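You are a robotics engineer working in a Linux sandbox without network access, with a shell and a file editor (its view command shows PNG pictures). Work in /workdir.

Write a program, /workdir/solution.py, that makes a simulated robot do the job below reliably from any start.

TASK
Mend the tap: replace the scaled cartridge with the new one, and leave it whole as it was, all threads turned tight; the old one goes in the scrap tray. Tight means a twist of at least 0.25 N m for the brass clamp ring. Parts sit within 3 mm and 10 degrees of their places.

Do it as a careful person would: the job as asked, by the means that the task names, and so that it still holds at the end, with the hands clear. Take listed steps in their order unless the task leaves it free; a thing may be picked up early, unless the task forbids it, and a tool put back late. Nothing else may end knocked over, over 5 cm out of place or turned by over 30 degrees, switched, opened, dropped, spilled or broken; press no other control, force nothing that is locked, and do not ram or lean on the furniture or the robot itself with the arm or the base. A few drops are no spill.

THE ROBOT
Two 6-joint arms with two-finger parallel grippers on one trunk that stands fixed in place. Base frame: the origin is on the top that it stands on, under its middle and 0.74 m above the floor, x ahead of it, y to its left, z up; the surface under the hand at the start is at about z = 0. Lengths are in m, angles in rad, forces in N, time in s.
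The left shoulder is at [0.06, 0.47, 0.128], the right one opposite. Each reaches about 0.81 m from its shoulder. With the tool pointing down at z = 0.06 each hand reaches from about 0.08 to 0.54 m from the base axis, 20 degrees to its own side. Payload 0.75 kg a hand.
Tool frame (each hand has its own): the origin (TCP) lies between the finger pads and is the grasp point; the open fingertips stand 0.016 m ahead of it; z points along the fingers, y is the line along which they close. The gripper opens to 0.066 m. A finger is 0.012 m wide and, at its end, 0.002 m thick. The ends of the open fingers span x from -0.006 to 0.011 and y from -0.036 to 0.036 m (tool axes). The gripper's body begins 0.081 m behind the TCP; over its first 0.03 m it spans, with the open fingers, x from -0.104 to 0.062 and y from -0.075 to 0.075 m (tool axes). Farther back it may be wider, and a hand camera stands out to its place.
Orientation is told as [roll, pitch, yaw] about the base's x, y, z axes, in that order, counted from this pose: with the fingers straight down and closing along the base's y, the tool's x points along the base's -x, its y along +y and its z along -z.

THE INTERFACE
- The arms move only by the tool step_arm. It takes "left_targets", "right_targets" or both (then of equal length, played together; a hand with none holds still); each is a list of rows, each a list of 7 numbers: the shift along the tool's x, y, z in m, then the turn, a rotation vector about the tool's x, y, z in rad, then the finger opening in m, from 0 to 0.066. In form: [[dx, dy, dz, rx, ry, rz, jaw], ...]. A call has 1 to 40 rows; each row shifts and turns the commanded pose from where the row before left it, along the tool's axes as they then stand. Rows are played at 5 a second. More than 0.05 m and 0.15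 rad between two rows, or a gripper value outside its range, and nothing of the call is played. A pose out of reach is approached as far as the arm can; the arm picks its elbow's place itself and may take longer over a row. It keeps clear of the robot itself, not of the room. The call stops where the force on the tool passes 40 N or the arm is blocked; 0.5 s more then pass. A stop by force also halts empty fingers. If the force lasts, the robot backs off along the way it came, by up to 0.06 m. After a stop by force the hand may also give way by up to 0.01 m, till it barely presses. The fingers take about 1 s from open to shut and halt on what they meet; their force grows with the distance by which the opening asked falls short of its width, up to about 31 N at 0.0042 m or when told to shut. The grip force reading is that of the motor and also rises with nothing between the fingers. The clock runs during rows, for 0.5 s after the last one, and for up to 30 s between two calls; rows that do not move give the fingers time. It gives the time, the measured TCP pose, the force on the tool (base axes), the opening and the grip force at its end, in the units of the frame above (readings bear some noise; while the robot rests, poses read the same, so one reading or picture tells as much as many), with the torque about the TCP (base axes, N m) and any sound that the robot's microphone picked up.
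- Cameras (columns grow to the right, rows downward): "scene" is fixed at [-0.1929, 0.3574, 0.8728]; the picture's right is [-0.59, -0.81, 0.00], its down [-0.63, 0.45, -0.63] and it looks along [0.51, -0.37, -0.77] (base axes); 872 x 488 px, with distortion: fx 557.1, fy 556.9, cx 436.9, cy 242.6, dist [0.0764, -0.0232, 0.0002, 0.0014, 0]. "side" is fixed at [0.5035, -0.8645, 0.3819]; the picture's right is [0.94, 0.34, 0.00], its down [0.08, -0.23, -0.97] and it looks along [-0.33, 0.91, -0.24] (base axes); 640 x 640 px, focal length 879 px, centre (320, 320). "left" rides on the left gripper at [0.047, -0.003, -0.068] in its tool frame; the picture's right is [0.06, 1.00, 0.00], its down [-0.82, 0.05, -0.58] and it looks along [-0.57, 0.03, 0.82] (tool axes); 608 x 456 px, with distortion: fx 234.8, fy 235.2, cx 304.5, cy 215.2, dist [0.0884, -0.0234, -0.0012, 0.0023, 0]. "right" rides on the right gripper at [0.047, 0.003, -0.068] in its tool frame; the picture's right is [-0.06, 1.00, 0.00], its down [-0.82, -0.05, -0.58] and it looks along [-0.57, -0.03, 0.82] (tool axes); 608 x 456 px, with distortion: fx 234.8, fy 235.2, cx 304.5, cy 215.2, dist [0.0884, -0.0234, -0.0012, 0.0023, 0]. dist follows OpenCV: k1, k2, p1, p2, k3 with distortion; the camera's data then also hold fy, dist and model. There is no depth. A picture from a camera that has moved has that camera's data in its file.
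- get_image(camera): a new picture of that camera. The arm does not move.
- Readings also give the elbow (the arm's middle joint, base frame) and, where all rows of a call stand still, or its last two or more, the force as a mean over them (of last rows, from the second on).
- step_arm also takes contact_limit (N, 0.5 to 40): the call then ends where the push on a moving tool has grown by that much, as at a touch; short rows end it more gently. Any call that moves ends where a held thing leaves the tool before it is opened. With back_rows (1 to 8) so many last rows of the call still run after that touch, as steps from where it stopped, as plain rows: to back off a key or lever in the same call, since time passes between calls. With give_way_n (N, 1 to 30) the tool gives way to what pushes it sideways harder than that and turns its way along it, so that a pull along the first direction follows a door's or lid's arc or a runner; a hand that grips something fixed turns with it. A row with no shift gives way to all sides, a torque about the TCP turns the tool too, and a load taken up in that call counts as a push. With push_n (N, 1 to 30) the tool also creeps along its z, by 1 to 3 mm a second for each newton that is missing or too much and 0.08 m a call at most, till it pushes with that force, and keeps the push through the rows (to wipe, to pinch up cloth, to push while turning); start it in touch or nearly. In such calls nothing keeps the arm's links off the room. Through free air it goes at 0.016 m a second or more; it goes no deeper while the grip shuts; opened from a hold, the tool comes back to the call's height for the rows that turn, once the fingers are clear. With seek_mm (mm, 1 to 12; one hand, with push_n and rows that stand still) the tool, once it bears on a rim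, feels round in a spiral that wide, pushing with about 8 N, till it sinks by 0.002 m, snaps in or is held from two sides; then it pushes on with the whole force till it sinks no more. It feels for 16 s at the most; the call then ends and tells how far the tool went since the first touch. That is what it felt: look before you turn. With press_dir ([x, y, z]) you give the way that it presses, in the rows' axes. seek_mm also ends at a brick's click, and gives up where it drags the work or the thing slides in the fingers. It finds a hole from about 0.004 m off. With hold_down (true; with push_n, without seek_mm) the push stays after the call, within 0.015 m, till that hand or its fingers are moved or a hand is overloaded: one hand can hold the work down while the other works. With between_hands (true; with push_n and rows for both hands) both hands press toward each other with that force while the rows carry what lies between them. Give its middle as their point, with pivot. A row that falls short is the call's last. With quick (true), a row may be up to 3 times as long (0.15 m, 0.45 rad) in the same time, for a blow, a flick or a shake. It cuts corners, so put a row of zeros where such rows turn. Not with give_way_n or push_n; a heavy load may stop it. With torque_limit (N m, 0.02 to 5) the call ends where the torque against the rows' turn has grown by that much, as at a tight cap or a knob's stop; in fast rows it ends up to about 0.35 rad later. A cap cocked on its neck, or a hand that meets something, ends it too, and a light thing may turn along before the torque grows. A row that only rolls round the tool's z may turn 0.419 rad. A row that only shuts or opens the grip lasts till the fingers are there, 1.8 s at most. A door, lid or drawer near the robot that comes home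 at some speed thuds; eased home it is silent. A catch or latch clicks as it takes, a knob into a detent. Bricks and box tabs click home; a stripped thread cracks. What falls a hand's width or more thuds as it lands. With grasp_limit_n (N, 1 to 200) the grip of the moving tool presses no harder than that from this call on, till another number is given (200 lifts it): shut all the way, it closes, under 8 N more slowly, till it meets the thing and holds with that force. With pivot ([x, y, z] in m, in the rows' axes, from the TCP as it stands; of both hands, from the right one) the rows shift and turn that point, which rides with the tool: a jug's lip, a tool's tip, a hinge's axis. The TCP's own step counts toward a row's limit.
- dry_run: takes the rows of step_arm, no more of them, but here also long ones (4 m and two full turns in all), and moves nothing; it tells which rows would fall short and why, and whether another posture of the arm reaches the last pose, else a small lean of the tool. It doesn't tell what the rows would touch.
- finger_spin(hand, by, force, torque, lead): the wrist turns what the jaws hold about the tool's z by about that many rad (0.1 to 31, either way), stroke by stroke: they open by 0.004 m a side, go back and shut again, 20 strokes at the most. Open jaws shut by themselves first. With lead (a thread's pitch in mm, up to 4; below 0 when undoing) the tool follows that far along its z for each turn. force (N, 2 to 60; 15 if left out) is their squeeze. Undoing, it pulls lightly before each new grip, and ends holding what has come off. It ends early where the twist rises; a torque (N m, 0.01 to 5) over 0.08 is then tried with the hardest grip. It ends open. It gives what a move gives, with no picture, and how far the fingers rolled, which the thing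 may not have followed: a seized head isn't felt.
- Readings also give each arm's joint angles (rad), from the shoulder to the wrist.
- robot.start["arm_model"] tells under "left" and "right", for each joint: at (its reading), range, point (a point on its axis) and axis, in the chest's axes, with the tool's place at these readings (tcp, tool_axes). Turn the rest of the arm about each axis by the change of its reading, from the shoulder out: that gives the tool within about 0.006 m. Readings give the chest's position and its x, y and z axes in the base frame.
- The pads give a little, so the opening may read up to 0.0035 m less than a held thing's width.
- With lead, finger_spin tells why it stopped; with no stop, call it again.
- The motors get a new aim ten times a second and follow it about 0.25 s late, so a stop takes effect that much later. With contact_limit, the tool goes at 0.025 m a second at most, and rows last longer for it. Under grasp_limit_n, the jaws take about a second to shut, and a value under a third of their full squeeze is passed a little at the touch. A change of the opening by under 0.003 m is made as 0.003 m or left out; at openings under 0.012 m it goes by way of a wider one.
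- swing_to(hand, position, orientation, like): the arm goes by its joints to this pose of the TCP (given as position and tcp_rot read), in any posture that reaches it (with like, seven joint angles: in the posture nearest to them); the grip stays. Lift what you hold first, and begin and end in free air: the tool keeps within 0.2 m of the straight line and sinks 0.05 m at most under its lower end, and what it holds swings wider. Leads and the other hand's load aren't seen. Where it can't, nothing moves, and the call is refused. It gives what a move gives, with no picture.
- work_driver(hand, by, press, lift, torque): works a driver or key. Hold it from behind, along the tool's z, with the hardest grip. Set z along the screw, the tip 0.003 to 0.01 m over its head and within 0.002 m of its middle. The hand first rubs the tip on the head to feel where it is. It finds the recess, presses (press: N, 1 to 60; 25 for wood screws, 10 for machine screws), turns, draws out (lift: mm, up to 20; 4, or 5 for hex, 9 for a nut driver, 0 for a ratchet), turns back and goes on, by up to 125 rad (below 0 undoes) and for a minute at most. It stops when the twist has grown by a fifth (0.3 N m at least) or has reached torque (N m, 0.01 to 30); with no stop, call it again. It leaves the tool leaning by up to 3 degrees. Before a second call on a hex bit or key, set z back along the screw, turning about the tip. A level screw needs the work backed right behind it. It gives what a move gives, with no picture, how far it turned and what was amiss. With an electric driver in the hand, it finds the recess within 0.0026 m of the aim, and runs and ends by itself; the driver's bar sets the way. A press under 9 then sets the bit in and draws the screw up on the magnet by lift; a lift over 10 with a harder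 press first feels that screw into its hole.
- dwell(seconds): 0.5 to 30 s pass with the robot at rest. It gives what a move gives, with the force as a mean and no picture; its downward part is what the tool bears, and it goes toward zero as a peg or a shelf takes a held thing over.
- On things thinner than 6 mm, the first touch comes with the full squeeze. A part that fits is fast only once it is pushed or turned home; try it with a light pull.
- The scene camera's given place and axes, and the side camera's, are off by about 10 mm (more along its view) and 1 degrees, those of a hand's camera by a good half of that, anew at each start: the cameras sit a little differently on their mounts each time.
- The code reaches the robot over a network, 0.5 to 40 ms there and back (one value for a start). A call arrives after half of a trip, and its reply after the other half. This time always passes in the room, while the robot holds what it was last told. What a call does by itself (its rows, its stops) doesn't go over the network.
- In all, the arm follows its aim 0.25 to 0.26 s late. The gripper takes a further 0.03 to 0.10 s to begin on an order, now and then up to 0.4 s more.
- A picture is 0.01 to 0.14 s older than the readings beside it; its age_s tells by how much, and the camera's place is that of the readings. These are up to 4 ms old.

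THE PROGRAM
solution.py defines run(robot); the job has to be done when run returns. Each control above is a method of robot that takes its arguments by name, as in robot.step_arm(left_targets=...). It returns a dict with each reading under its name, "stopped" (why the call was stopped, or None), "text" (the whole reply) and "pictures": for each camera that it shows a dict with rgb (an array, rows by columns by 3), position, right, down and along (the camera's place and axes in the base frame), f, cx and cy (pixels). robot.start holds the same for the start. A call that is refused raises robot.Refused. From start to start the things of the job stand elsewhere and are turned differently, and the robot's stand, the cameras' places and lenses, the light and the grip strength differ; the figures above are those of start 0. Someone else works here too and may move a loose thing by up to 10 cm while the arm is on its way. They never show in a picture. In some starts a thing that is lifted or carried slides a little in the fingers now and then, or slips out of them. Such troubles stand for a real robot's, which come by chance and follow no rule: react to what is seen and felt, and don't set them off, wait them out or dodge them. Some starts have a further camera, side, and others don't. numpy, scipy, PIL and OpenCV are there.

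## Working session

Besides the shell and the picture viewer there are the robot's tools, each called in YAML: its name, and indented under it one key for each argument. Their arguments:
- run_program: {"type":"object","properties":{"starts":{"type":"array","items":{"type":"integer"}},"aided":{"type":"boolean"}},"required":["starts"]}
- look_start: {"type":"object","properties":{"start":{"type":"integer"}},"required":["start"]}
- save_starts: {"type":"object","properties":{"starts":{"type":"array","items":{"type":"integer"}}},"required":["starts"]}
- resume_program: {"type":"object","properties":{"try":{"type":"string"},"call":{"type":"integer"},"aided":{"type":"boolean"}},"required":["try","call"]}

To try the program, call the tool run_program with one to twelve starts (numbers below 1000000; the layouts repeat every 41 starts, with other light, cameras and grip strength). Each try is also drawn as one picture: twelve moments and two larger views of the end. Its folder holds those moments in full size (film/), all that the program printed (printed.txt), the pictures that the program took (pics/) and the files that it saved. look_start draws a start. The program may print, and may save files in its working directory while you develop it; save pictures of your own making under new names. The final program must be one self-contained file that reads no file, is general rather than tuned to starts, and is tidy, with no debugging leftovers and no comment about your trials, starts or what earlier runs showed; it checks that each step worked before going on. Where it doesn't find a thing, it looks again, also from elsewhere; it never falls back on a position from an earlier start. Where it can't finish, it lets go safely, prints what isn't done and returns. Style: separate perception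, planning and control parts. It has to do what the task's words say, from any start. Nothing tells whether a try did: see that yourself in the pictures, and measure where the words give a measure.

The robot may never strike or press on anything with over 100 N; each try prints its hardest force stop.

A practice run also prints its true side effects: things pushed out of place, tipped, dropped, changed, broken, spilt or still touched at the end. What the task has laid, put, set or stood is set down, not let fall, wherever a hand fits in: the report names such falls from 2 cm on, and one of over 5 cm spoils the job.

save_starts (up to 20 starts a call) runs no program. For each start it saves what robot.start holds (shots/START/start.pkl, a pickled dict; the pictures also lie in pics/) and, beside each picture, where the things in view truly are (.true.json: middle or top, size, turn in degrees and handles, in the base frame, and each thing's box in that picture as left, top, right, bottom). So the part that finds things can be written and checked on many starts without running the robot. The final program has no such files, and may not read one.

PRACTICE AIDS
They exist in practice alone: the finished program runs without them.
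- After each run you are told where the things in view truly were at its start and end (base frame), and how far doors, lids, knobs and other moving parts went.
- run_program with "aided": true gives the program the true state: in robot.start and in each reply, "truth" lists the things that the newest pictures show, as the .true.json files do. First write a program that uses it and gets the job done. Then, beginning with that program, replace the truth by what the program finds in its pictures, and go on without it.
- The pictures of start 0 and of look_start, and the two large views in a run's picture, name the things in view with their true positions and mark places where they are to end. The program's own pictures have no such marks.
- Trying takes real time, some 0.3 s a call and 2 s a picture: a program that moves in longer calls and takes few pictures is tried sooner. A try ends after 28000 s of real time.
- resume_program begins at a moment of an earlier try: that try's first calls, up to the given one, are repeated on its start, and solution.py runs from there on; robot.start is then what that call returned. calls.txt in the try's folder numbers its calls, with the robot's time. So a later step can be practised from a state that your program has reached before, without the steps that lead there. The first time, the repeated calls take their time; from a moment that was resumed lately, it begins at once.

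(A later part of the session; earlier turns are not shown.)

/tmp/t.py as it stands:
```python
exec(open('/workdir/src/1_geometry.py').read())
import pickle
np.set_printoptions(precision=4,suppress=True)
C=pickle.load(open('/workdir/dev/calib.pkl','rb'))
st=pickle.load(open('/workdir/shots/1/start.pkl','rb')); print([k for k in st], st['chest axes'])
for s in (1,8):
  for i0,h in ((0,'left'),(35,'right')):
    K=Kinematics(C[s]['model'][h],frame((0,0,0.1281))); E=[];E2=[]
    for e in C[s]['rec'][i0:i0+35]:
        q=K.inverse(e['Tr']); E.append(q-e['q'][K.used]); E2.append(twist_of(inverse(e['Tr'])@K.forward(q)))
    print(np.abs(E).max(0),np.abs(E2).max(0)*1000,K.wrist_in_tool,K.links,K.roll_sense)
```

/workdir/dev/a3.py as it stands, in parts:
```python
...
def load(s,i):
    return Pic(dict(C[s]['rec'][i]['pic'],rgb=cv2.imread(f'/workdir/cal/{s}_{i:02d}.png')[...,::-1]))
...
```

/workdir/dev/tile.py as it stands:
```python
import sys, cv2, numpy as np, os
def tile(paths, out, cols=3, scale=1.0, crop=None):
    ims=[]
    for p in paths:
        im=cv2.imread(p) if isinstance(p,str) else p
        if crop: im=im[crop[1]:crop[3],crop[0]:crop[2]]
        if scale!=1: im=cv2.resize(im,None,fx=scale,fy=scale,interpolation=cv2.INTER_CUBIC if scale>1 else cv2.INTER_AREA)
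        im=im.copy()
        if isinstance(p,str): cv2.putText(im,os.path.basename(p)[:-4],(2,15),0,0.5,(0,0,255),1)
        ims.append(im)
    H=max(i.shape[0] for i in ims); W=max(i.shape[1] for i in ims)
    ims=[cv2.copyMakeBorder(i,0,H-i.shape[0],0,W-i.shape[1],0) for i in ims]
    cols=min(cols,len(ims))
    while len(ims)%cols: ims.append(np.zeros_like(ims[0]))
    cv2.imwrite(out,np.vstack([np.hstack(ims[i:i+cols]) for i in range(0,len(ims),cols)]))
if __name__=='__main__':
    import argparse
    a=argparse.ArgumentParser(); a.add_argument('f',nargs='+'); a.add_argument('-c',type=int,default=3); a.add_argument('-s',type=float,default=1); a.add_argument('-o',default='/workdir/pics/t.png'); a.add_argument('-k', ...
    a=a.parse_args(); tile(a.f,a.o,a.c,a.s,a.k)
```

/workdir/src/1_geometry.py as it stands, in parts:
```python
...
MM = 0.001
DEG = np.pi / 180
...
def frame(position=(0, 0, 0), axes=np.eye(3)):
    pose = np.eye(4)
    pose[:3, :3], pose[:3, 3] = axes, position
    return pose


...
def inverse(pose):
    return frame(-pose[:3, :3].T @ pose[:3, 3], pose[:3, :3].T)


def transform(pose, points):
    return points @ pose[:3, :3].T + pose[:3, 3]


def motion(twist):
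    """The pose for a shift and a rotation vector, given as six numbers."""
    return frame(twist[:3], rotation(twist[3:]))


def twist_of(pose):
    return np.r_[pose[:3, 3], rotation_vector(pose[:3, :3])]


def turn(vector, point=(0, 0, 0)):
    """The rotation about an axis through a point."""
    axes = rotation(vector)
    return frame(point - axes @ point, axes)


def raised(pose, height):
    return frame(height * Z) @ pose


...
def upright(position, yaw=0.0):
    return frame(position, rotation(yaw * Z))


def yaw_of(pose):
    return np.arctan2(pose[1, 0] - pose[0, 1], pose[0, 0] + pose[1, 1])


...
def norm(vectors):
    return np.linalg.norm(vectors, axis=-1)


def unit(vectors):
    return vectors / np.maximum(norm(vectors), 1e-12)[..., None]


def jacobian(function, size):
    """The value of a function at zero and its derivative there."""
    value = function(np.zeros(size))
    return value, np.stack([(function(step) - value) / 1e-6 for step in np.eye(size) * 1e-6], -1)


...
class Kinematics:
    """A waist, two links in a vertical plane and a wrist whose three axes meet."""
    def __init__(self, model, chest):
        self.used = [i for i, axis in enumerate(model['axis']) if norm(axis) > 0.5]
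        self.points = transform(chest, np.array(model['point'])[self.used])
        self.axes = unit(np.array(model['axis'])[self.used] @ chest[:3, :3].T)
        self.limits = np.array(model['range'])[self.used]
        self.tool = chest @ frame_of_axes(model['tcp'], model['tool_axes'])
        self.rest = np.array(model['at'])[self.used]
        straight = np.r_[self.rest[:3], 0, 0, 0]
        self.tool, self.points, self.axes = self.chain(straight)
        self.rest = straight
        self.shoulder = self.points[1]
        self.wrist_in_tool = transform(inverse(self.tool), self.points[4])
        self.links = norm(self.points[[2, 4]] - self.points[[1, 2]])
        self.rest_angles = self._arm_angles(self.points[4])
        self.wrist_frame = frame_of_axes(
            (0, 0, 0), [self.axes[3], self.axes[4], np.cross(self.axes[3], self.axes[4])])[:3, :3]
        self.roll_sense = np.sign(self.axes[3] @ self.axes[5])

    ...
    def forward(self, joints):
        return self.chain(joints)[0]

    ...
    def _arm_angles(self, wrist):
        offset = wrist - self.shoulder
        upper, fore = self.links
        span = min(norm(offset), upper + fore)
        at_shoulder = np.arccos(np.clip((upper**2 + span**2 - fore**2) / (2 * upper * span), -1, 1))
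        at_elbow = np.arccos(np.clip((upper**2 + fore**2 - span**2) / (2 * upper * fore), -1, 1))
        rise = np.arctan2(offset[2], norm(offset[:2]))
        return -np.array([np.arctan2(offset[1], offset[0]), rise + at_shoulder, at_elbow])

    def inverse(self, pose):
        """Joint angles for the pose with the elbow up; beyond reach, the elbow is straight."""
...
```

```bash
cd /workdir/src; python - <<'E'
s=open('1_geometry.py').read()
s=s.replace("""        self.rest_angles = self._arm_angles(self.points[4])
""","""        across = unit(np.cross(Z, self.points[4] - self.shoulder))
        self.senses = np.sign([self.axes[0] @ Z, -self.axes[1] @ across, -self.axes[2] @ across])
        self.rest_angles = self._arm_angles(self.points[4])
""").replace("return -np.array([np.arctan2(offset[1], offset[0]), rise + at_shoulder, at_elbow])","return self.senses * [np.arctan2(offset[1], offset[0]), rise + at_shoulder, at_elbow]")
open('1_geometry.py','w').write(s)
E
python /tmp/t.py | tail -4
cat > 2_shapes.py <<'E'


# ---------------------------------------------------------------------------------------------
# Shapes: each thing is a few convex solids whose edges can be looked for in a picture
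# ---------------------------------------------------------------------------------------------

# How a solid's colour differs from its surroundings, in red, green and blue.
ANY = np.zeros(3)
DARK = -np.ones(3) / np.sqrt(3)
BLUE = np.array([-1.0, 0.0, 1.0]) / np.sqrt(2)
BRASS = np.array([1.0, 1.0, -2.0]) / np.sqrt(6)
RED = np.array([2.0, -1.0, -1.0]) / np.sqrt(6)

Outline = namedtuple('Outline', 'points normals tints depths')


class Solid:
    """A convex solid. One that is not traced only hides what lies behind it."""

    def __init__(self, vertices, tint=ANY, creases=False, traced=True):
        self.vertices, self.tint, self.traced = np.array(vertices, float), tint, traced
        hull = ConvexHull(self.vertices)
        self.planes = np.unique(hull.equations.round(7), axis=0)
        face, corner = np.nonzero(hull.neighbors > np.arange(len(hull.neighbors))[:, None])
        faces = hull.equations[np.c_[face, hull.neighbors[face, corner]]]
        ends = self.vertices[hull.simplices[face[:, None], (corner[:, None] + [1, 2]) % 3]]
        bend = np.sum(faces[:, 0, :3] * faces[:, 1, :3], 1)
        real = bend < 1 - 1e-7
        self.faces, self.ends, self.sharp = faces[real], ends[real], creases & (bend[real] < 0.5)
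        self.depth = np.sort(np.ptp(self.vertices, axis=0))[1] / 2

    def outline(self, eye):
        """Evenly spread points on the silhouette and the creases, as seen from the eye."""
        facing = self.faces[..., :3] @ eye + self.faces[..., 3] > 0
        rim = facing[:, 0] != facing[:, 1]
        edges = np.flatnonzero(rim | (facing[:, 0] & self.sharp))
        rays = unit(self.ends[edges] - eye)
        run = np.r_[0, np.cumsum(norm(rays[:, 0] - rays[:, 1]))]
        count = int(np.clip(run[-1] / 0.02, 10, 130))
        place = np.interp((np.arange(count) + 0.5) / count * run[-1], run, np.arange(len(run)))
        edge = edges[place.astype(int)]
        start, step = self.ends[edge, 0], self.ends[edge, 1] - self.ends[edge, 0]
        points = start + step * (place % 1)[:, None]
        normals = unit(np.cross(step, points - eye))
        normals *= np.sign(np.sum(normals * (points - self.vertices.mean(0)), 1))[:, None]
        return Outline(points, normals, np.outer(rim[edge], self.tint), np.full(count, self.depth))

    def hides(self, points, eye):
        near = points + 1.5 * MM * unit(eye - points)
        here = near @ self.planes[:, :3].T + self.planes[:, 3] - 0.3 * MM
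        there = self.planes[:, :3] @ eye + self.planes[:, 3] - 0.3 * MM
        crossing = here / np.where(here == there, 1e-9, here - there)
        enter = np.where(here > 0, np.where(there > 0, 2, crossing), 0).max(1)
        leave = np.where((here <= 0) & (there > 0), crossing, 1).min(1)
        return enter < leave


def outline_of(shape, eye):
    """The edge points of a list of solids that the eye can see."""
    pieces = []
    for solid in shape:
        if solid.traced:
            piece = solid.outline(eye)
            free = np.ones(len(piece.points), bool)
            for other in shape:
                if other is not solid:
                    free &= ~other.hides(piece.points, eye)
            pieces.append([field[free] for field in piece])
    return Outline(*map(np.concatenate, zip(*pieces)))


def turned(profile, centre=(0, 0), **style):
    """A solid of revolution; the profile lists radius and height in mm."""
    angles = np.arange(40) * np.pi / 20
    return Solid([(MM * (centre[0] + r * np.cos(a)), MM * (centre[1] + r * np.sin(a)), MM * z)
                  for r, z in profile for a in angles], **style)


def disc(radius, height, **style):
    return turned([(radius, height - 0.1), (radius, height)], **style)


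def block(xs, ys, zs, **style):
    """A box; the bounds are in mm."""
    return Solid(MM * np.array(list(product(xs, ys, zs))), **style)


def lifted(shape, height):
    return [Solid(solid.vertices + height * Z, solid.tint, solid.sharp.any(), solid.traced)
            for solid in shape]


# The tap's frame lies on the table under its axis; the slot is at +x and the spout at -y.
PLATE = block((-80, 80), (-75, 75), (4, 12), tint=DARK)
TAP_BODY = [turned([(30.5, 12), (30.5, 98)], traced=False),
            block((-20, 20), (-118, 0), (38, 73), traced=False)]
DOT_HEIGHT = 24.5 * MM
DOT_SPACING = 12 * MM
LEVER_SEAT = 138 * MM
DOTS = [disc(2.5, 24.5, centre=(6, 0), tint=RED), disc(2.5, 24.5, centre=(-6, 0), tint=BLUE)]
WHOLE_TAP = [PLATE, *TAP_BODY, turned([(30, 98), (30, 136)], traced=False),
             turned([(22, 136), (22, 162)], traced=False),
             block((-15, 15), (-102, 0), (151, 162), traced=False), *lifted(DOTS, LEVER_SEAT)]

# One finger's silhouette in the tool frame, counted from its gripping face: a point far up the
# back, the two corners of the tip, and a point far up the face.
FINGER = MM * np.array([[15.6, 17.3, -19.6], [8.9, 0.2, 16.1], [-1.0, -0.2, 14.9], [-25.1, 6.6, -49.8]])
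OPEN = 66 * MM
E
cat > 3_perception.py <<'E'


# ---------------------------------------------------------------------------------------------
# Perception
# ---------------------------------------------------------------------------------------------

Fit = namedtuple('Fit', 'pose score count information')
Prior = namedtuple('Prior', 'pivot spread')   # standard deviations of a twist in the pivot's frame


def prior(pivot, shifts, turns):
    """A prior with its shifts given in mm and its turns in degrees."""
    return Prior(pivot, np.r_[np.multiply(shifts, MM), np.multiply(turns, DEG)])


def sample(image, pixels):
    flat = pixels.reshape(-1, 2).astype(np.float32)
    grid = np.resize(flat, (len(flat) // 512 + 1, 512, 2))
    values = cv2.remap(image, grid, None, cv2.INTER_LINEAR, borderMode=cv2.BORDER_REPLICATE)
    return values.reshape(-1, *image.shape[2:])[:len(flat)].reshape(pixels.shape[:-1] + image.shape[2:])


def finger_points(opening, side):
    return (FINGER + opening / 2 * Y) * [1, side, 1]


class Picture:
    """A hand camera's picture, in colours that make the table a neutral 1."""

    def __init__(self, data, pose, table_colour):
        self.pose = pose
        self.focal = np.array([data['f'], data.get('fy', data['f'])])
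        self.centre = np.array([data['cx'], data['cy']])
        self.lens = np.array(data.get('dist', np.zeros(5)), float)
        self.colours = cv2.GaussianBlur(np.float32(data['rgb']) / np.float32(table_colour), (0, 0), 0.6)
        self.free = np.zeros(self.colours.shape[:2], np.uint8)
        self.free[3:-3, 3:-3] = 1

    @property
    def eye(self):
        return self.pose[:3, 3]

    def project(self, points):
        x, y, z = np.moveaxis(transform(inverse(self.pose), points), -1, 0)
        z = np.maximum(z, 0.3 * np.hypot(x, y) + 1e-6)
        x, y = x / z, y / z
        r = np.minimum(x * x + y * y, 3.2)
        k1, k2, p1, p2, k3 = self.lens
        gain = 1 + r * (k1 + r * (k2 + r * k3))
        return self.centre + self.focal * np.stack([x * gain + 2 * p1 * x * y + p2 * (r + 2 * x * x),
                                                    y * gain + 2 * p2 * x * y + p1 * (r + 2 * y * y)], -1)

    def on_level(self, pixels, height):
        """Where the rays through these pixels meet a level plane."""
        matrix = np.array([[self.focal[0], 0, self.centre[0]], [0, self.focal[1], self.centre[1]], [0, 0, 1]])
        plane = cv2.undistortPointsIter(np.reshape(np.float64(pixels), (-1, 1, 2)), matrix, self.lens,
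                                        None, None, (3, 30, 1e-9))[:, 0]
        rays = np.c_[plane, np.ones(len(plane))] @ self.pose[:3, :3].T
        return self.eye + rays * ((height - self.eye[2]) / np.minimum(rays[:, 2], -1e-3))[:, None]

    def shows(self, pixels):
        return sample(self.free, pixels) > 0

    def _blank(self, polygon, margin):
        polygon = np.int32(np.round(polygon))
        cv2.fillPoly(self.free, [polygon], 0)
        cv2.polylines(self.free, [polygon], True, 0, 2 * margin + 1)

    def blank_fingers(self, tool, opening):
        for side in (-1, 1):
            back, tip, toe, face = self.project(transform(tool, finger_points(opening, side)))
            base = tip + 0.7 * (back - tip) + (0, -12 if opening < 0.03 else 0)
            self._blank([tip + 9 * (back - tip), tip, toe, toe + 4 * (face - toe),
                         self.centre + (side * 2000, 2000)], 3)
            if opening < 0.05:
                self._blank([base, base + (side * 600, 0), base + (side * 600, 600)], 3)

    def blank_shape(self, shape, pose, margin=3):
        for solid in shape:
            pixels = self.project(transform(pose, solid.vertices))
            self._blank(cv2.convexHull(np.float32(pixels))[:, 0], margin)

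    def contrast(self, inner, outer, tints):
        """How well the step in colour between two pixels fits an edge with this tint."""
        step = sample(self.colours, inner) - sample(self.colours, outer)
        return np.where(tints.any(-1), np.sum(step * tints, -1), 0.7 * norm(step))

    def edges_near(self, pixels, normals, tints, reach):
        """The offset of the best edge along each normal, and its contrast."""
        offsets = np.arange(-reach - 0.5, reach + 0.6, 0.5)
        line = pixels[:, None] + normals[:, None] * offsets[:, None]
        along, half = (normals[:, ::-1] * [1, -1])[:, None], 0.8 * normals[:, None]
        strength = np.mean([self.contrast(line + k * along - half, line + k * along + half, tints[:, None])
                            for k in (-1, 0, 1)], 0)
        before, here, after = strength[:, :-2], strength[:, 1:-1], strength[:, 2:]
        peaks = np.where((here >= before) & (here > after), here, 0)
        best = np.arange(len(pixels)), np.argmax(np.sqrt(peaks.clip(0)) * (1 - 0.6 * (offsets[1:-1] / reach)**2), 1)
        shift = 0.25 * (before - after) / np.minimum(before - 2 * here + after, -1e-9)
        return offsets[1:-1][best[1]] + shift[best].clip(-0.5, 0.5), peaks[best]


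class Matcher:
    """Fits a shape to pictures, starting from a guess of its pose."""

    def __init__(self, pictures, shape, guess, belief, tracer=outline_of):
        self.pictures, self.shape, self.guess, self.belief, self.tracer = pictures, shape, guess, belief, tracer
        self.in_pivot = inverse(belief.pivot) @ guess

    def pose(self, twist):
        return self.belief.pivot @ motion(twist) @ self.in_pivot

    def outlines(self, twist):
        """For each picture, the outline in the pivot's frame."""
        for picture in self.pictures:
            outline = self.tracer(self.shape, transform(inverse(self.pose(twist)), picture.eye))
            yield picture, outline._replace(points=transform(self.in_pivot, outline.points),
                                            normals=outline.normals @ self.in_pivot[:3, :3].T)

    def pixels(self, picture, points, twists):
        moved = points @ np.swapaxes(Rotation.from_rotvec(twists[..., 3:]).as_matrix(), -1, -2)
        return picture.project(transform(self.belief.pivot, moved + twists[..., None, :3]))

    def doubt(self, twists):
        return 0.004 * np.sum((twists / self.belief.spread)**2, -1)

    def scores(self, around, twists, band):
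        """How well each twist fits, judged across a band of this half width along the edges."""
        total, count, expected = 0, 0, 0
        for picture, outline in self.outlines(around):
            every = slice(None, None, max(1, len(outline.points) // 70))
            points, tints = outline.points[every], outline.tints[every]
            across = (outline.normals * np.minimum(band, outline.depths)[:, None])[every]
            inner, outer = self.pixels(picture, points - across, twists), self.pixels(picture, points + across, twists)
            shown = picture.shows(inner) & picture.shows(outer)
            total += np.sum(shown * np.tanh(picture.contrast(inner, outer, tints) / 0.25), 1)
            count += shown.sum(1)
            expected += len(points)
        return total / (count + 0.25 * expected + 1) - self.doubt(twists)

    def search(self, widest, keep):
        """Promising twists, found by sampling ever closer round the best so far."""
        random = np.random.default_rng(0)
        points = np.vstack([outline.points for _, outline in self.outlines(np.zeros(6))])
        effect = np.r_[1, 1, 1, [np.sqrt(np.mean(norm(np.cross(axis, points))**2)) for axis in np.eye(3)]]
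        finest = 1.2 * min(norm(p.eye - self.guess[:3, 3]) / p.focal[0] for p in self.pictures)
        spread, twists = self.belief.spread, [np.zeros(6)]
        band = np.clip(0.6 * np.max(spread * effect), finest, widest)
        while True:
            count = int(np.clip(12 * np.prod(1 + 1.5 * spread * effect / band), 150, 16000))
            found = []
            for around in twists:
                tried = around + np.r_[np.zeros((1, 6)), random.normal(size=(count, 6))] * spread
                found += zip(self.scores(around, tried, band), tried)
            twists = []
            for _, twist in sorted(found, key=lambda entry: -entry[0])[:300]:
                if len(twists) < keep and all(norm((twist - other) * effect) > band for other in twists):
                    twists.append(twist)
            if band <= finest:
                return twists
            spread = np.minimum(self.belief.spread, 0.7 * band / effect)
            band = max(band / 2, finest)

    def refine(self, twist):
        """Pulls the outline onto the nearest edges."""
        stiffness = np.diag(self.belief.spread**-2.0)
        for reach in (4, 3, 2, 2):
            matches = []
            for picture, outline in self.outlines(twist):
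                pixels = self.pixels(picture, outline.points, twist)
                normals = unit(self.pixels(picture, outline.points + 0.1 * MM * outline.normals, twist) - pixels)
                shown = picture.shows(pixels)
                if shown.any():
                    points, pixels, normals = outline.points[shown], pixels[shown], normals[shown]
                    offsets, strength = picture.edges_near(pixels, normals, outline.tints[shown], reach)
                    matches.append((picture, points, pixels + offsets[:, None] * normals, normals, strength))
            if not matches:
                return Fit(self.guess, 0.0, 0, 0 * stiffness), twist
            trust = np.tanh(np.concatenate([match[4] for match in matches]) / 0.12)
            for scale in (0.6 * reach, 0.4 * reach, 0.3 * reach):
                misses, slopes = jacobian(lambda step: np.concatenate([
                    np.sum((self.pixels(picture, points, twist + step) - targets) * normals, 1)
                    for picture, points, targets, normals, _ in matches]), 6)
                weights = trust / (1 + (misses / scale)**2)**2
                information = slopes.T @ (slopes * weights[:, None])
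                twist = twist - np.linalg.solve(information + stiffness,
                                                slopes.T @ (weights * misses) + stiffness @ twist)
        score = np.sum(trust * np.exp(-(misses / 0.9)**2)) / (len(trust) + 5)
        return Fit(self.pose(twist), score - self.doubt(twist), len(trust), information), twist


def locate(pictures, shape, guess, belief, widest=6 * MM, keep=4, **options):
    """The best fit of the shape near the guess; its score runs from about 0 to 1."""
    matcher = Matcher(pictures, shape, guess, belief, **options)
    fits = [matcher.refine(twist)[0] for twist in matcher.search(widest, keep)]
    return max(fits, key=lambda fit: fit.score)


def best_of(fits):
    return max(fits, key=lambda fit: fit.score, default=Fit(np.eye(4), 0.0, 0, np.zeros((6, 6))))


def finger_outline(opening, eye):
    points, normals = [], []
    for side in (-1, 1):
        corners = finger_points(opening, side)
        for start, end, shares in ((1, 0, np.linspace(0.08, 1, 22)), (1, 2, np.linspace(0.25, 0.75, 6)),
                                   (2, 3, np.linspace(0.05, 1, 26))):
            step = corners[end] - corners[start]
            points.append(corners[start] + np.outer(shares, step))
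            normal = unit(np.cross(step, points[-1] - eye))
            normals.append(normal * np.sign(normal @ (corners[start] - corners.mean(0)))[:, None])
    count = sum(map(len, points))
    return Outline(np.vstack(points), np.vstack(normals), np.tile(DARK, (count, 1)), np.full(count, 5 * MM))


def find_mount(shots, nominal, table_colour):
    """The camera's true pose in the tool frame, from the open fingers' silhouette."""
    backlit = dict(shots[0], rgb=np.percentile([shot['rgb'] for shot in shots], 70, axis=0))
    fit = locate([Picture(backlit, nominal, table_colour)], OPEN, np.eye(4),
                 prior(nominal, (6, 6, 6), (0.5, 0.5, 0.5)), widest=3 * MM, keep=6, tracer=finger_outline)
    return inverse(fit.pose) @ nominal, fit.score


def find_table_colour(shots):
    """The commonest light, greyish colour in the part of the pictures beyond the fingertips."""
    pixels = np.float32([shot['rgb'][:len(shot['rgb']) // 3:3, ::3] for shot in shots]).reshape(-1, 3)
    pixels = pixels[(pixels.min(1) > 60) & (pixels.max(1) < 252)]
    hues = np.log(pixels[:, [0, 2]] / pixels[:, [1]])
    centre = np.median(hues, 0)
    for reach in (0.15, 0.1, 0.06, 0.04):
        alike = norm(hues - centre) < reach
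        centre = np.median(hues[alike], 0) if alike.any() else centre
    return np.median(pixels[alike] if alike.any() else pixels, 0)


def spots(picture, tint, count=25):
    """The pixels and strengths of small spots of a colour."""
    channel = picture.colours @ np.float32(tint)
    blobs = np.max([cv2.GaussianBlur(channel, (0, 0), size) - cv2.GaussianBlur(channel, (0, 0), 2.2 * size)
                    for size in (1.4, 2.8)], 0)
    rows, columns = np.nonzero((blobs == cv2.dilate(blobs, np.ones((7, 7)))) & (blobs > 0.012) & (picture.free > 0))
    best = np.argsort(-blobs[rows, columns])[:count]
    return np.c_[columns, rows][best], blobs[rows, columns][best]


def dot_pairs(picture, height, count=3):
    """Level poses at which the lever's red and blue dot may lie, the likeliest first."""
    (reds, red_strength), (blues, blue_strength) = spots(picture, RED), spots(picture, BLUE)
    if not len(reds) or not len(blues):
        return []
    reds, blues = picture.on_level(reds, height)[:, None], picture.on_level(blues, height)[None]
    merit = np.minimum.outer(red_strength, blue_strength) * np.exp(-((norm(reds - blues) - DOT_SPACING) / (4 * MM))**2)
    best = np.unravel_index(np.argsort(-merit, axis=None)[:count], merit.shape)
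    return [upright(middle, np.arctan2(span[1], span[0]))
            for middle, span, value in zip((reds + blues)[best] / 2, (reds - blues)[best], merit[best]) if value > 0.008]


def sight_tap(picture):
    """The whole tap in a picture whose pose may be off by some degrees."""
    height = LEVER_SEAT + DOT_HEIGHT
    return best_of(locate([picture], WHOLE_TAP, raised(dots, -height), prior(dots, (4, 4, 6), (3, 3, 6)), 8 * MM)
                   for dots in dot_pairs(picture, height))


Sighting = namedtuple('Sighting', 'joints tap_in_camera weight')


def sighting(joints, picture, fit):
    """A fit of the whole tap as a measurement of the pose of its dots in the camera's frame."""
    dots = inverse(picture.pose) @ fit.pose @ frame((LEVER_SEAT + DOT_HEIGHT) * Z)
    scatter = np.linalg.inv(3 * fit.information + np.eye(6)) + np.diag(np.repeat([0.3 * MM, 0.08 * DEG], 3)**2)
    return Sighting(joints, dots, np.linalg.cholesky(np.linalg.inv(scatter)).T)


def calibrate(kinematics, mount, sightings, tap):
    """The joints' offsets, the camera's mount and the tap's pose that explain the sightings."""
    spread = np.r_[np.multiply((1.5, 0.4, 0.4, 3, 3, 3, 0.4, 0.4, 0.3), DEG), 0.4 * MM, 0.4 * MM, 0.4 * MM, 1, 1, 1]

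    def unpack(state):
        return (state[:6], frame(state[9:12]) @ turn(state[6:9], FINGER[1, 2] * Z) @ mount,
                tap @ upright((*state[12:14], 0), state[14]))

    def misses(state):
        offsets, camera, stand = unpack(state)
        dots = stand @ frame((LEVER_SEAT + DOT_HEIGHT) * Z)
        return np.concatenate([
            seen.weight @ twist_of(inverse(kinematics.forward(seen.joints + offsets) @ camera @ seen.tap_in_camera) @ dots)
            for seen in sightings])

    state = np.zeros(len(spread))
    for scale in (1e4, 300, 100, 30, 10, 6, 6):
        miss, slopes = jacobian(lambda step: misses(state + step), len(state))
        errors = np.sum(miss.reshape(-1, 6)**2, 1)
        weights = np.repeat(1 / (1 + errors / scale), 6)
        state -= np.linalg.solve(slopes.T @ (slopes * weights[:, None]) + np.diag(spread**-2),
                                 slopes.T @ (weights * miss) + state / spread**2)
    return (*unpack(state), np.sum(errors < 25))
E
cat > /workdir/dev/dbg.py <<'E'
np.set_printoptions(precision=4, suppress=True, linewidth=200)
def overlay(picture, items, zoom=None, size=480, tracer=None):
    """items: (shape, pose, colour); returns BGR image"""
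    im = np.clip(picture.colours * 190, 0, 255).astype(np.uint8)[..., ::-1].copy()
    im[picture.free == 0] = im[picture.free == 0] * 0.8 + np.array([25, 0, 0])
    allp = []
    for shape, pose, col in items:
        tr = finger_outline if isinstance(shape, float) else outline_of
        o = tr(shape, transform(inverse(pose), picture.eye)); allp.append((picture.project(transform(pose, o.points)), col))
    x0 = y0 = 0; k = 1
    if zoom:
        P = allp[-1][0]; P = P[(P[:, 0] > 0) & (P[:, 0] < 608) & (P[:, 1] > 0) & (P[:, 1] < 456)] if zoom is True else np.array(zoom)
        if len(P) == 0: P = np.array([[0, 0], [607, 455]])
        c = (P.min(0) + P.max(0)) / 2; r = max(np.ptp(P, axis=0).max() / 2 + 14, 30); k = size / (2 * r); x0, y0 = c - r
        im = cv2.warpAffine(im, np.array([[k, 0, -k * x0], [0, k, -k * y0]]), (size, size), flags=cv2.INTER_CUBIC)
    for P, col in allp:
        for u in (P - [x0, y0]) * k:
            if np.abs(u).max() < 5000: cv2.circle(im, tuple(np.int32(np.round(u * 8))), 9, col, -1, cv2.LINE_AA, 3)
    return im
def fmt(T):
    return '[%s mm, lean %s, yaw %.1f]' % ((T[:3, 3] * 1000).round(1), np.degrees(np.arcsin(T[:2, 2])).round(1), np.degrees(yaw_of(T)))
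def tws(T):
    v = twist_of(T); return '%s mm %s deg' % ((v[:3] * 1000).round(1), np.degrees(v[3:]).round(2))
E
cat > /workdir/dev/b1.py <<'E'
import glob,pickle,time,sys
sys.path.insert(0,'/workdir/dev')
for f in sorted(glob.glob('/workdir/src/[123]_*.py'))+['/workdir/dev/dbg.py']: exec(compile(open(f).read(),f,'exec'))
from tile import tile
C=pickle.load(open('/workdir/dev/calib.pkl','rb'))
ims=[]
for s in C:
  for i0,h in ((0,'left'),(35,'right')):
    R=C[s]['rec']; K=Kinematics(C[s]['model'][h],frame((0,0,0.1281)))
    idx=[i0+k for k in (4,6,10,13,14,15,16,17,20,24)]
    shots=[dict(R[i]['pic'],rgb=cv2.imread(f'/workdir/cal/{s}_{i:02d}.png')[...,::-1]) for i in idx]
    t0=time.time(); col=find_table_colour(shots); nominal=inverse(R[i0]['Tr'])@R[i0]['Tc']
    mount,sc=find_mount(shots[:5],nominal,col); t1=time.time()
    S=[];scs=[]
    for i,sh in zip(idx,shots):
        p=Picture(sh,R[i]['Tr']@mount,col); p.blank_fingers(R[i]['Tr'],OPEN); f=sight_tap(p); scs.append(round(float(f.score),2))
        if f.score>0.55: S.append(sighting(K.inverse(R[i]['Tr']),p,f)); tap=upright(f.pose[:3,3]*[1,1,0],yaw_of(f.pose))
        if f.score<0.7: ims.append(overlay(p,[(WHOLE_TAP,f.pose,(0,255,0))],True,300))
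    off,m2,tap,n=calibrate(K,mount,S,tap)
    print(s,h,col,'mount',tws(inverse(nominal)@mount),round(sc,2),'%.1fs %.1fs'%(t1-t0,time.time()-t1),scs,'\n    ',np.degrees(off).round(2),tws(m2@inverse(mount)),tws(inverse(C[s]['Tt'])@tap),n,len(S))
tile(ims[:24],'/workdir/pics/t.png',6)
E
python /workdir/dev/b1.py
```

```text
[0.0017 0.0021 0.0026 0.0022 0.0029 0.0027] [0.0216 0.0258 0.0102 0.0884 0.1094 0.0091] [-0.0001 -0.     -0.1997] [0.3059 0.3   ] 1.0
[0.0019 0.0014 0.0022 0.0026 0.0025 0.0021] [0.0421 0.0616 0.0025 0.0859 0.1105 0.0298] [-0.0001  0.0001 -0.1997] [0.3059 0.3   ] 1.0
[0.0014 0.0022 0.0056 0.0013 0.0032 0.0022] [0.0212 0.0141 0.0141 0.0915 0.071  0.0128] [-0.      0.0001 -0.1997] [0.3059 0.3   ] 1.0
[0.0016 0.002  0.0037 0.0018 0.0025 0.0022] [0.0849 0.0564 0.0067 0.0734 0.1201 0.0047] [-0.0002 -0.     -0.1998] [0.3059 0.3001] 1.0
1 left [170. 174. 165.] mount [1.4 4.3 1.2] mm [0.03 0.53 0.36] deg 0.93 1.6s 37.0s [0.54, 0.75, 0.72, 0.77, 0.69, 0.76, 0.34, 0.12, 0.74, 0.82] 
     [-0.    0.22 -0.32 -3.59  1.03 -3.12] [-0.3  0.3  0.1] mm [ 0.2  -0.16  0.03] deg [-0.9 10.   0. ] mm [  -0.     -0.   -178.82] deg 7 7
1 right [161. 165. 160.] mount [ 9.7 -1.3  3.6] mm [-0.28 -0.16 -0.09] deg 0.93 1.5s 39.3s [0.7, 0.51, 0.69, 0.46, 0.54, 0.57, 0.34, 0.4, 0.74, 0.45] 
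     [-0.    0.14  0.29 -3.16 -2.66 -1.56] [-0.1  0.1 -0.1] mm [-0.09 -0.22 -0.02] deg [15.2  8.   0. ] mm [  0.     0.   179.13] deg 4 4
8 left [178. 194. 191.] mount [-6.8  1.8 -0.4] mm [-0.31  0.29 -0.15] deg 0.93 1.5s 32.5s [0.6, 0.7, 0.68, 0.59, 0.61, 0.52, 0.53, 0.18, 0.62, 0.73] 
     [-0.   -0.05 -0.06  1.59 -0.43 -1.57] [-0.1  0.3 -0. ] mm [ 0.24 -0.28  0.02] deg [-0.  -4.4  0. ] mm [  0.     0.   179.58] deg 6 7
8 right [179. 188. 183.] mount [ 5.8 -1.7  8.2] mm [ 0.02 -0.19 -0.  ] deg 0.93 1.4s 34.6s [0.75, 0.48, 0.75, 0.74, 0.69, 0.63, 0.78, 0.69, 0.81, 0.77] 
     [-0.   -0.24 -0.09  2.31  0.74 -1.44] [-0.  -0.2  0. ] mm [-0.23  0.01 -0.01] deg [-10.8  -0.5   0. ] mm [  -0.     -0.   -179.53] deg 9 9
14 left [186. 184. 171.] mount [7.5 3.  2.4] mm [ 0.58  0.08 -0.3 ] deg 0.93 1.4s 31.4s [0.54, 0.58, 0.59, 0.76, 0.51, 0.71, 0.73, 0.67, 0.64, 0.61] 
     [-0.    0.01 -0.08  1.71 -0.91 -0.9 ] [-0.3 -0.1 -0.1] mm [0.25 0.03 0.01] deg [4.2 1.7 0. ] mm [  0.     0.   179.33] deg 6 8
14 right [167. 171. 163.] mount [-3.6 -1.3 -2.5] mm [-0.04 -0.06 -0.  ] deg 0.94 1.4s 33.9s [0.53, 0.72, 0.39, 0.73, 0.63, 0.73, 0.76, 0.68, 0.62, 0.8] 
     [-0.   -0.09 -0.3   1.34 -1.17 -3.11] [-0.2 -0.2  0.1] mm [-0.29 -0.02 -0.03] deg [-3.5 -2.1  0. ] mm [  -0.     -0.   -179.91] deg 7 8
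37 left [175. 180. 183.] mount [ 1.6 -1.2  2.3] mm [-0.3   0.17 -0.46] deg 0.93 1.5s 35.1s [0.62, 0.4, 0.53, 0.12, 0.53, 0.54, 0.71, 0.33, 0.53, 0.52] 
     [ 0.   -0.12  0.23 -1.79  2.05  0.82] [0.2 0.1 0.1] mm [ 0.15 -0.2  -0.01] deg [-4.7 -5.1  0. ] mm [  -0.     -0.   -179.55] deg 2 2
37 right [156. 159. 162.] mount [ 0.1 -2.   4.4] mm [-0.4   1.03 -0.39] deg 0.75 1.5s 41.3s [0.63, 0.25, 0.38, 0.36, 0.2, 0.61, 0.6, 0.18, 0.58, 0.63] 
     [ 0.   -0.48 -0.23  2.56  1.65  1.22] [ 0.1  0.1 -0.1] mm [ 0.26 -0.24  0.01] deg [-11.7  -8.6   0. ] mm [  -0.     -0.   -179.63] deg 2 5
```

```bash
cd /workdir; ls; ls src dev runs; wc -l src/*; cat src/1_geometry.py
```

```text
cal
dev
pics
runs
shots
solution.py
src
start0
t_leaf.py
t_list.py
t_list2.py
dev:
a1.py
a10.py
a2.py
a3.py
a4.py
a5.py
a6.py
a7.py
a8.py
a9.py
b1.py
calib.pkl
cam.py
dbg.py
e1.py
e2.py
e3.py
e4.py
e5.py
e6.py
e7.py
e8.py
e9.py
finger.pkl
kin.py
p0.py
tile.py
xlib.py

runs:
004_start0
005_start0
006_start0
007_start0
008_start0
009_start0
010_start0
011_start1
011_start14
011_start37
011_start8
012_start1
012_start8
013_start0

src:
1_geometry.py
2_shapes.py
3_perception.py
  172 src/1_geometry.py
  108 src/2_shapes.py
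  297 src/3_perception.py
  577 total
"""Mend a mixer tap: swap its scaled cartridge for the new one and put it together again.

The file has five parts: geometry, the shapes of the things, perception, planning and control.
The job at the end strings them together. Poses are 4 x 4 matrices in the base frame.
"""
from collections import namedtuple
from itertools import product

import cv2
import numpy as np
from scipy.spatial import ConvexHull
from scipy.spatial.transform import Rotation

MM = 0.001
DEG = np.pi / 180
X, Y, Z = np.eye(3)


class Trouble(Exception):
    """A step did not come off."""


# ---------------------------------------------------------------------------------------------
# Geometry
# ---------------------------------------------------------------------------------------------

def rotation(vector):
    return cv2.Rodrigues(np.asarray(vector, float))[0]


def rotation_vector(matrix):
    return Rotation.from_matrix(matrix).as_rotvec()


def frame(position=(0, 0, 0), axes=np.eye(3)):
    pose = np.eye(4)
    pose[:3, :3], pose[:3, 3] = axes, position
    return pose


def frame_of_axes(position, axes):
    """The pose with these roughly orthogonal x, y and z axes."""
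    u, _, v = np.linalg.svd(np.transpose(axes))
    return frame(position, u @ v)


def inverse(pose):
    return frame(-pose[:3, :3].T @ pose[:3, 3], pose[:3, :3].T)


def transform(pose, points):
    return points @ pose[:3, :3].T + pose[:3, 3]


def motion(twist):
    """The pose for a shift and a rotation vector, given as six numbers."""
    return frame(twist[:3], rotation(twist[3:]))


def twist_of(pose):
    return np.r_[pose[:3, 3], rotation_vector(pose[:3, :3])]


def turn(vector, point=(0, 0, 0)):
    """The rotation about an axis through a point."""
    axes = rotation(vector)
    return frame(point - axes @ point, axes)


def raised(pose, height):
    return frame(height * Z) @ pose


def between(start, end, share):
    swing = rotation_vector(start[:3, :3].T @ end[:3, :3])
    return frame(start[:3, 3] + share * (end[:3, 3] - start[:3, 3]),
                 start[:3, :3] @ rotation(share * swing))


def upright(position, yaw=0.0):
    return frame(position, rotation(yaw * Z))


def yaw_of(pose):
    return np.arctan2(pose[1, 0] - pose[0, 1], pose[0, 0] + pose[1, 1])


def lean_of(pose):
    """The angle between the pose's z axis and straight up."""
    return np.arccos(np.clip(pose[2, 2], -1, 1))


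def wrapped(angle):
    return (angle + np.pi) % (2 * np.pi) - np.pi


def norm(vectors):
    return np.linalg.norm(vectors, axis=-1)


def unit(vectors):
    return vectors / np.maximum(norm(vectors), 1e-12)[..., None]


def jacobian(function, size):
    """The value of a function at zero and its derivative there."""
    value = function(np.zeros(size))
    return value, np.stack([(function(step) - value) / 1e-6 for step in np.eye(size) * 1e-6], -1)


HAND_DOWN = frame(axes=np.diag([-1.0, 1.0, -1.0]))


class Kinematics:
    """A waist, two links in a vertical plane and a wrist whose three axes meet."""

    def __init__(self, model, chest):
        self.used = [i for i, axis in enumerate(model['axis']) if norm(axis) > 0.5]
        self.points = transform(chest, np.array(model['point'])[self.used])
        self.axes = unit(np.array(model['axis'])[self.used] @ chest[:3, :3].T)
        self.limits = np.array(model['range'])[self.used]
        self.tool = chest @ frame_of_axes(model['tcp'], model['tool_axes'])
        self.rest = np.array(model['at'])[self.used]
        straight = np.r_[self.rest[:3], 0, 0, 0]
        self.tool, self.points, self.axes = self.chain(straight)
        self.rest = straight
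        self.shoulder = self.points[1]
        self.wrist_in_tool = transform(inverse(self.tool), self.points[4])
        self.links = norm(self.points[[2, 4]] - self.points[[1, 2]])
        across = unit(np.cross(Z, self.points[4] - self.shoulder))
        self.senses = np.sign([self.axes[0] @ Z, -self.axes[1] @ across, -self.axes[2] @ across])
        self.rest_angles = self._arm_angles(self.points[4])
        self.wrist_frame = frame_of_axes(
            (0, 0, 0), [self.axes[3], self.axes[4], np.cross(self.axes[3], self.axes[4])])[:3, :3]
        self.roll_sense = np.sign(self.axes[3] @ self.axes[5])

    def chain(self, joints):
        """The tool's pose, and a point and the direction of each joint's axis."""
        pose, points, axes = np.eye(4), [], []
        for point, axis, angle in zip(self.points, self.axes, joints - self.rest):
            points.append(transform(pose, point))
            axes.append(pose[:3, :3] @ axis)
            pose = pose @ turn(axis * angle, point)
        return pose @ self.tool, np.array(points), np.array(axes)

    def forward(self, joints):
        return self.chain(joints)[0]

    def levers(self, joints):
        """How the tool's position changes with each joint, one row a joint."""
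        pose, points, axes = self.chain(joints)
        return np.cross(axes, pose[:3, 3] - points)

    def _arm_angles(self, wrist):
        offset = wrist - self.shoulder
        upper, fore = self.links
        span = min(norm(offset), upper + fore)
        at_shoulder = np.arccos(np.clip((upper**2 + span**2 - fore**2) / (2 * upper * span), -1, 1))
        at_elbow = np.arccos(np.clip((upper**2 + fore**2 - span**2) / (2 * upper * fore), -1, 1))
        rise = np.arctan2(offset[2], norm(offset[:2]))
        return self.senses * [np.arctan2(offset[1], offset[0]), rise + at_shoulder, at_elbow]

    def inverse(self, pose):
        """Joint angles for the pose with the elbow up; beyond reach, the elbow is straight."""
        arm = self.rest[:3] + self._arm_angles(transform(pose, self.wrist_in_tool)) - self.rest_angles
        arm[0] = wrapped(arm[0])
        carried = np.eye(3)
        for axis, angle in zip(self.axes, arm - self.rest[:3]):
            carried = carried @ rotation(axis * angle)
        m = self.wrist_frame.T @ carried.T @ pose[:3, :3] @ self.tool[:3, :3].T @ self.wrist_frame
        return np.r_[arm, np.arctan2(m[1, 0], -m[2, 0]), np.arccos(np.clip(m[0, 0], -1, 1)),
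                     self.roll_sense * np.arctan2(m[0, 1], m[0, 2])]
```

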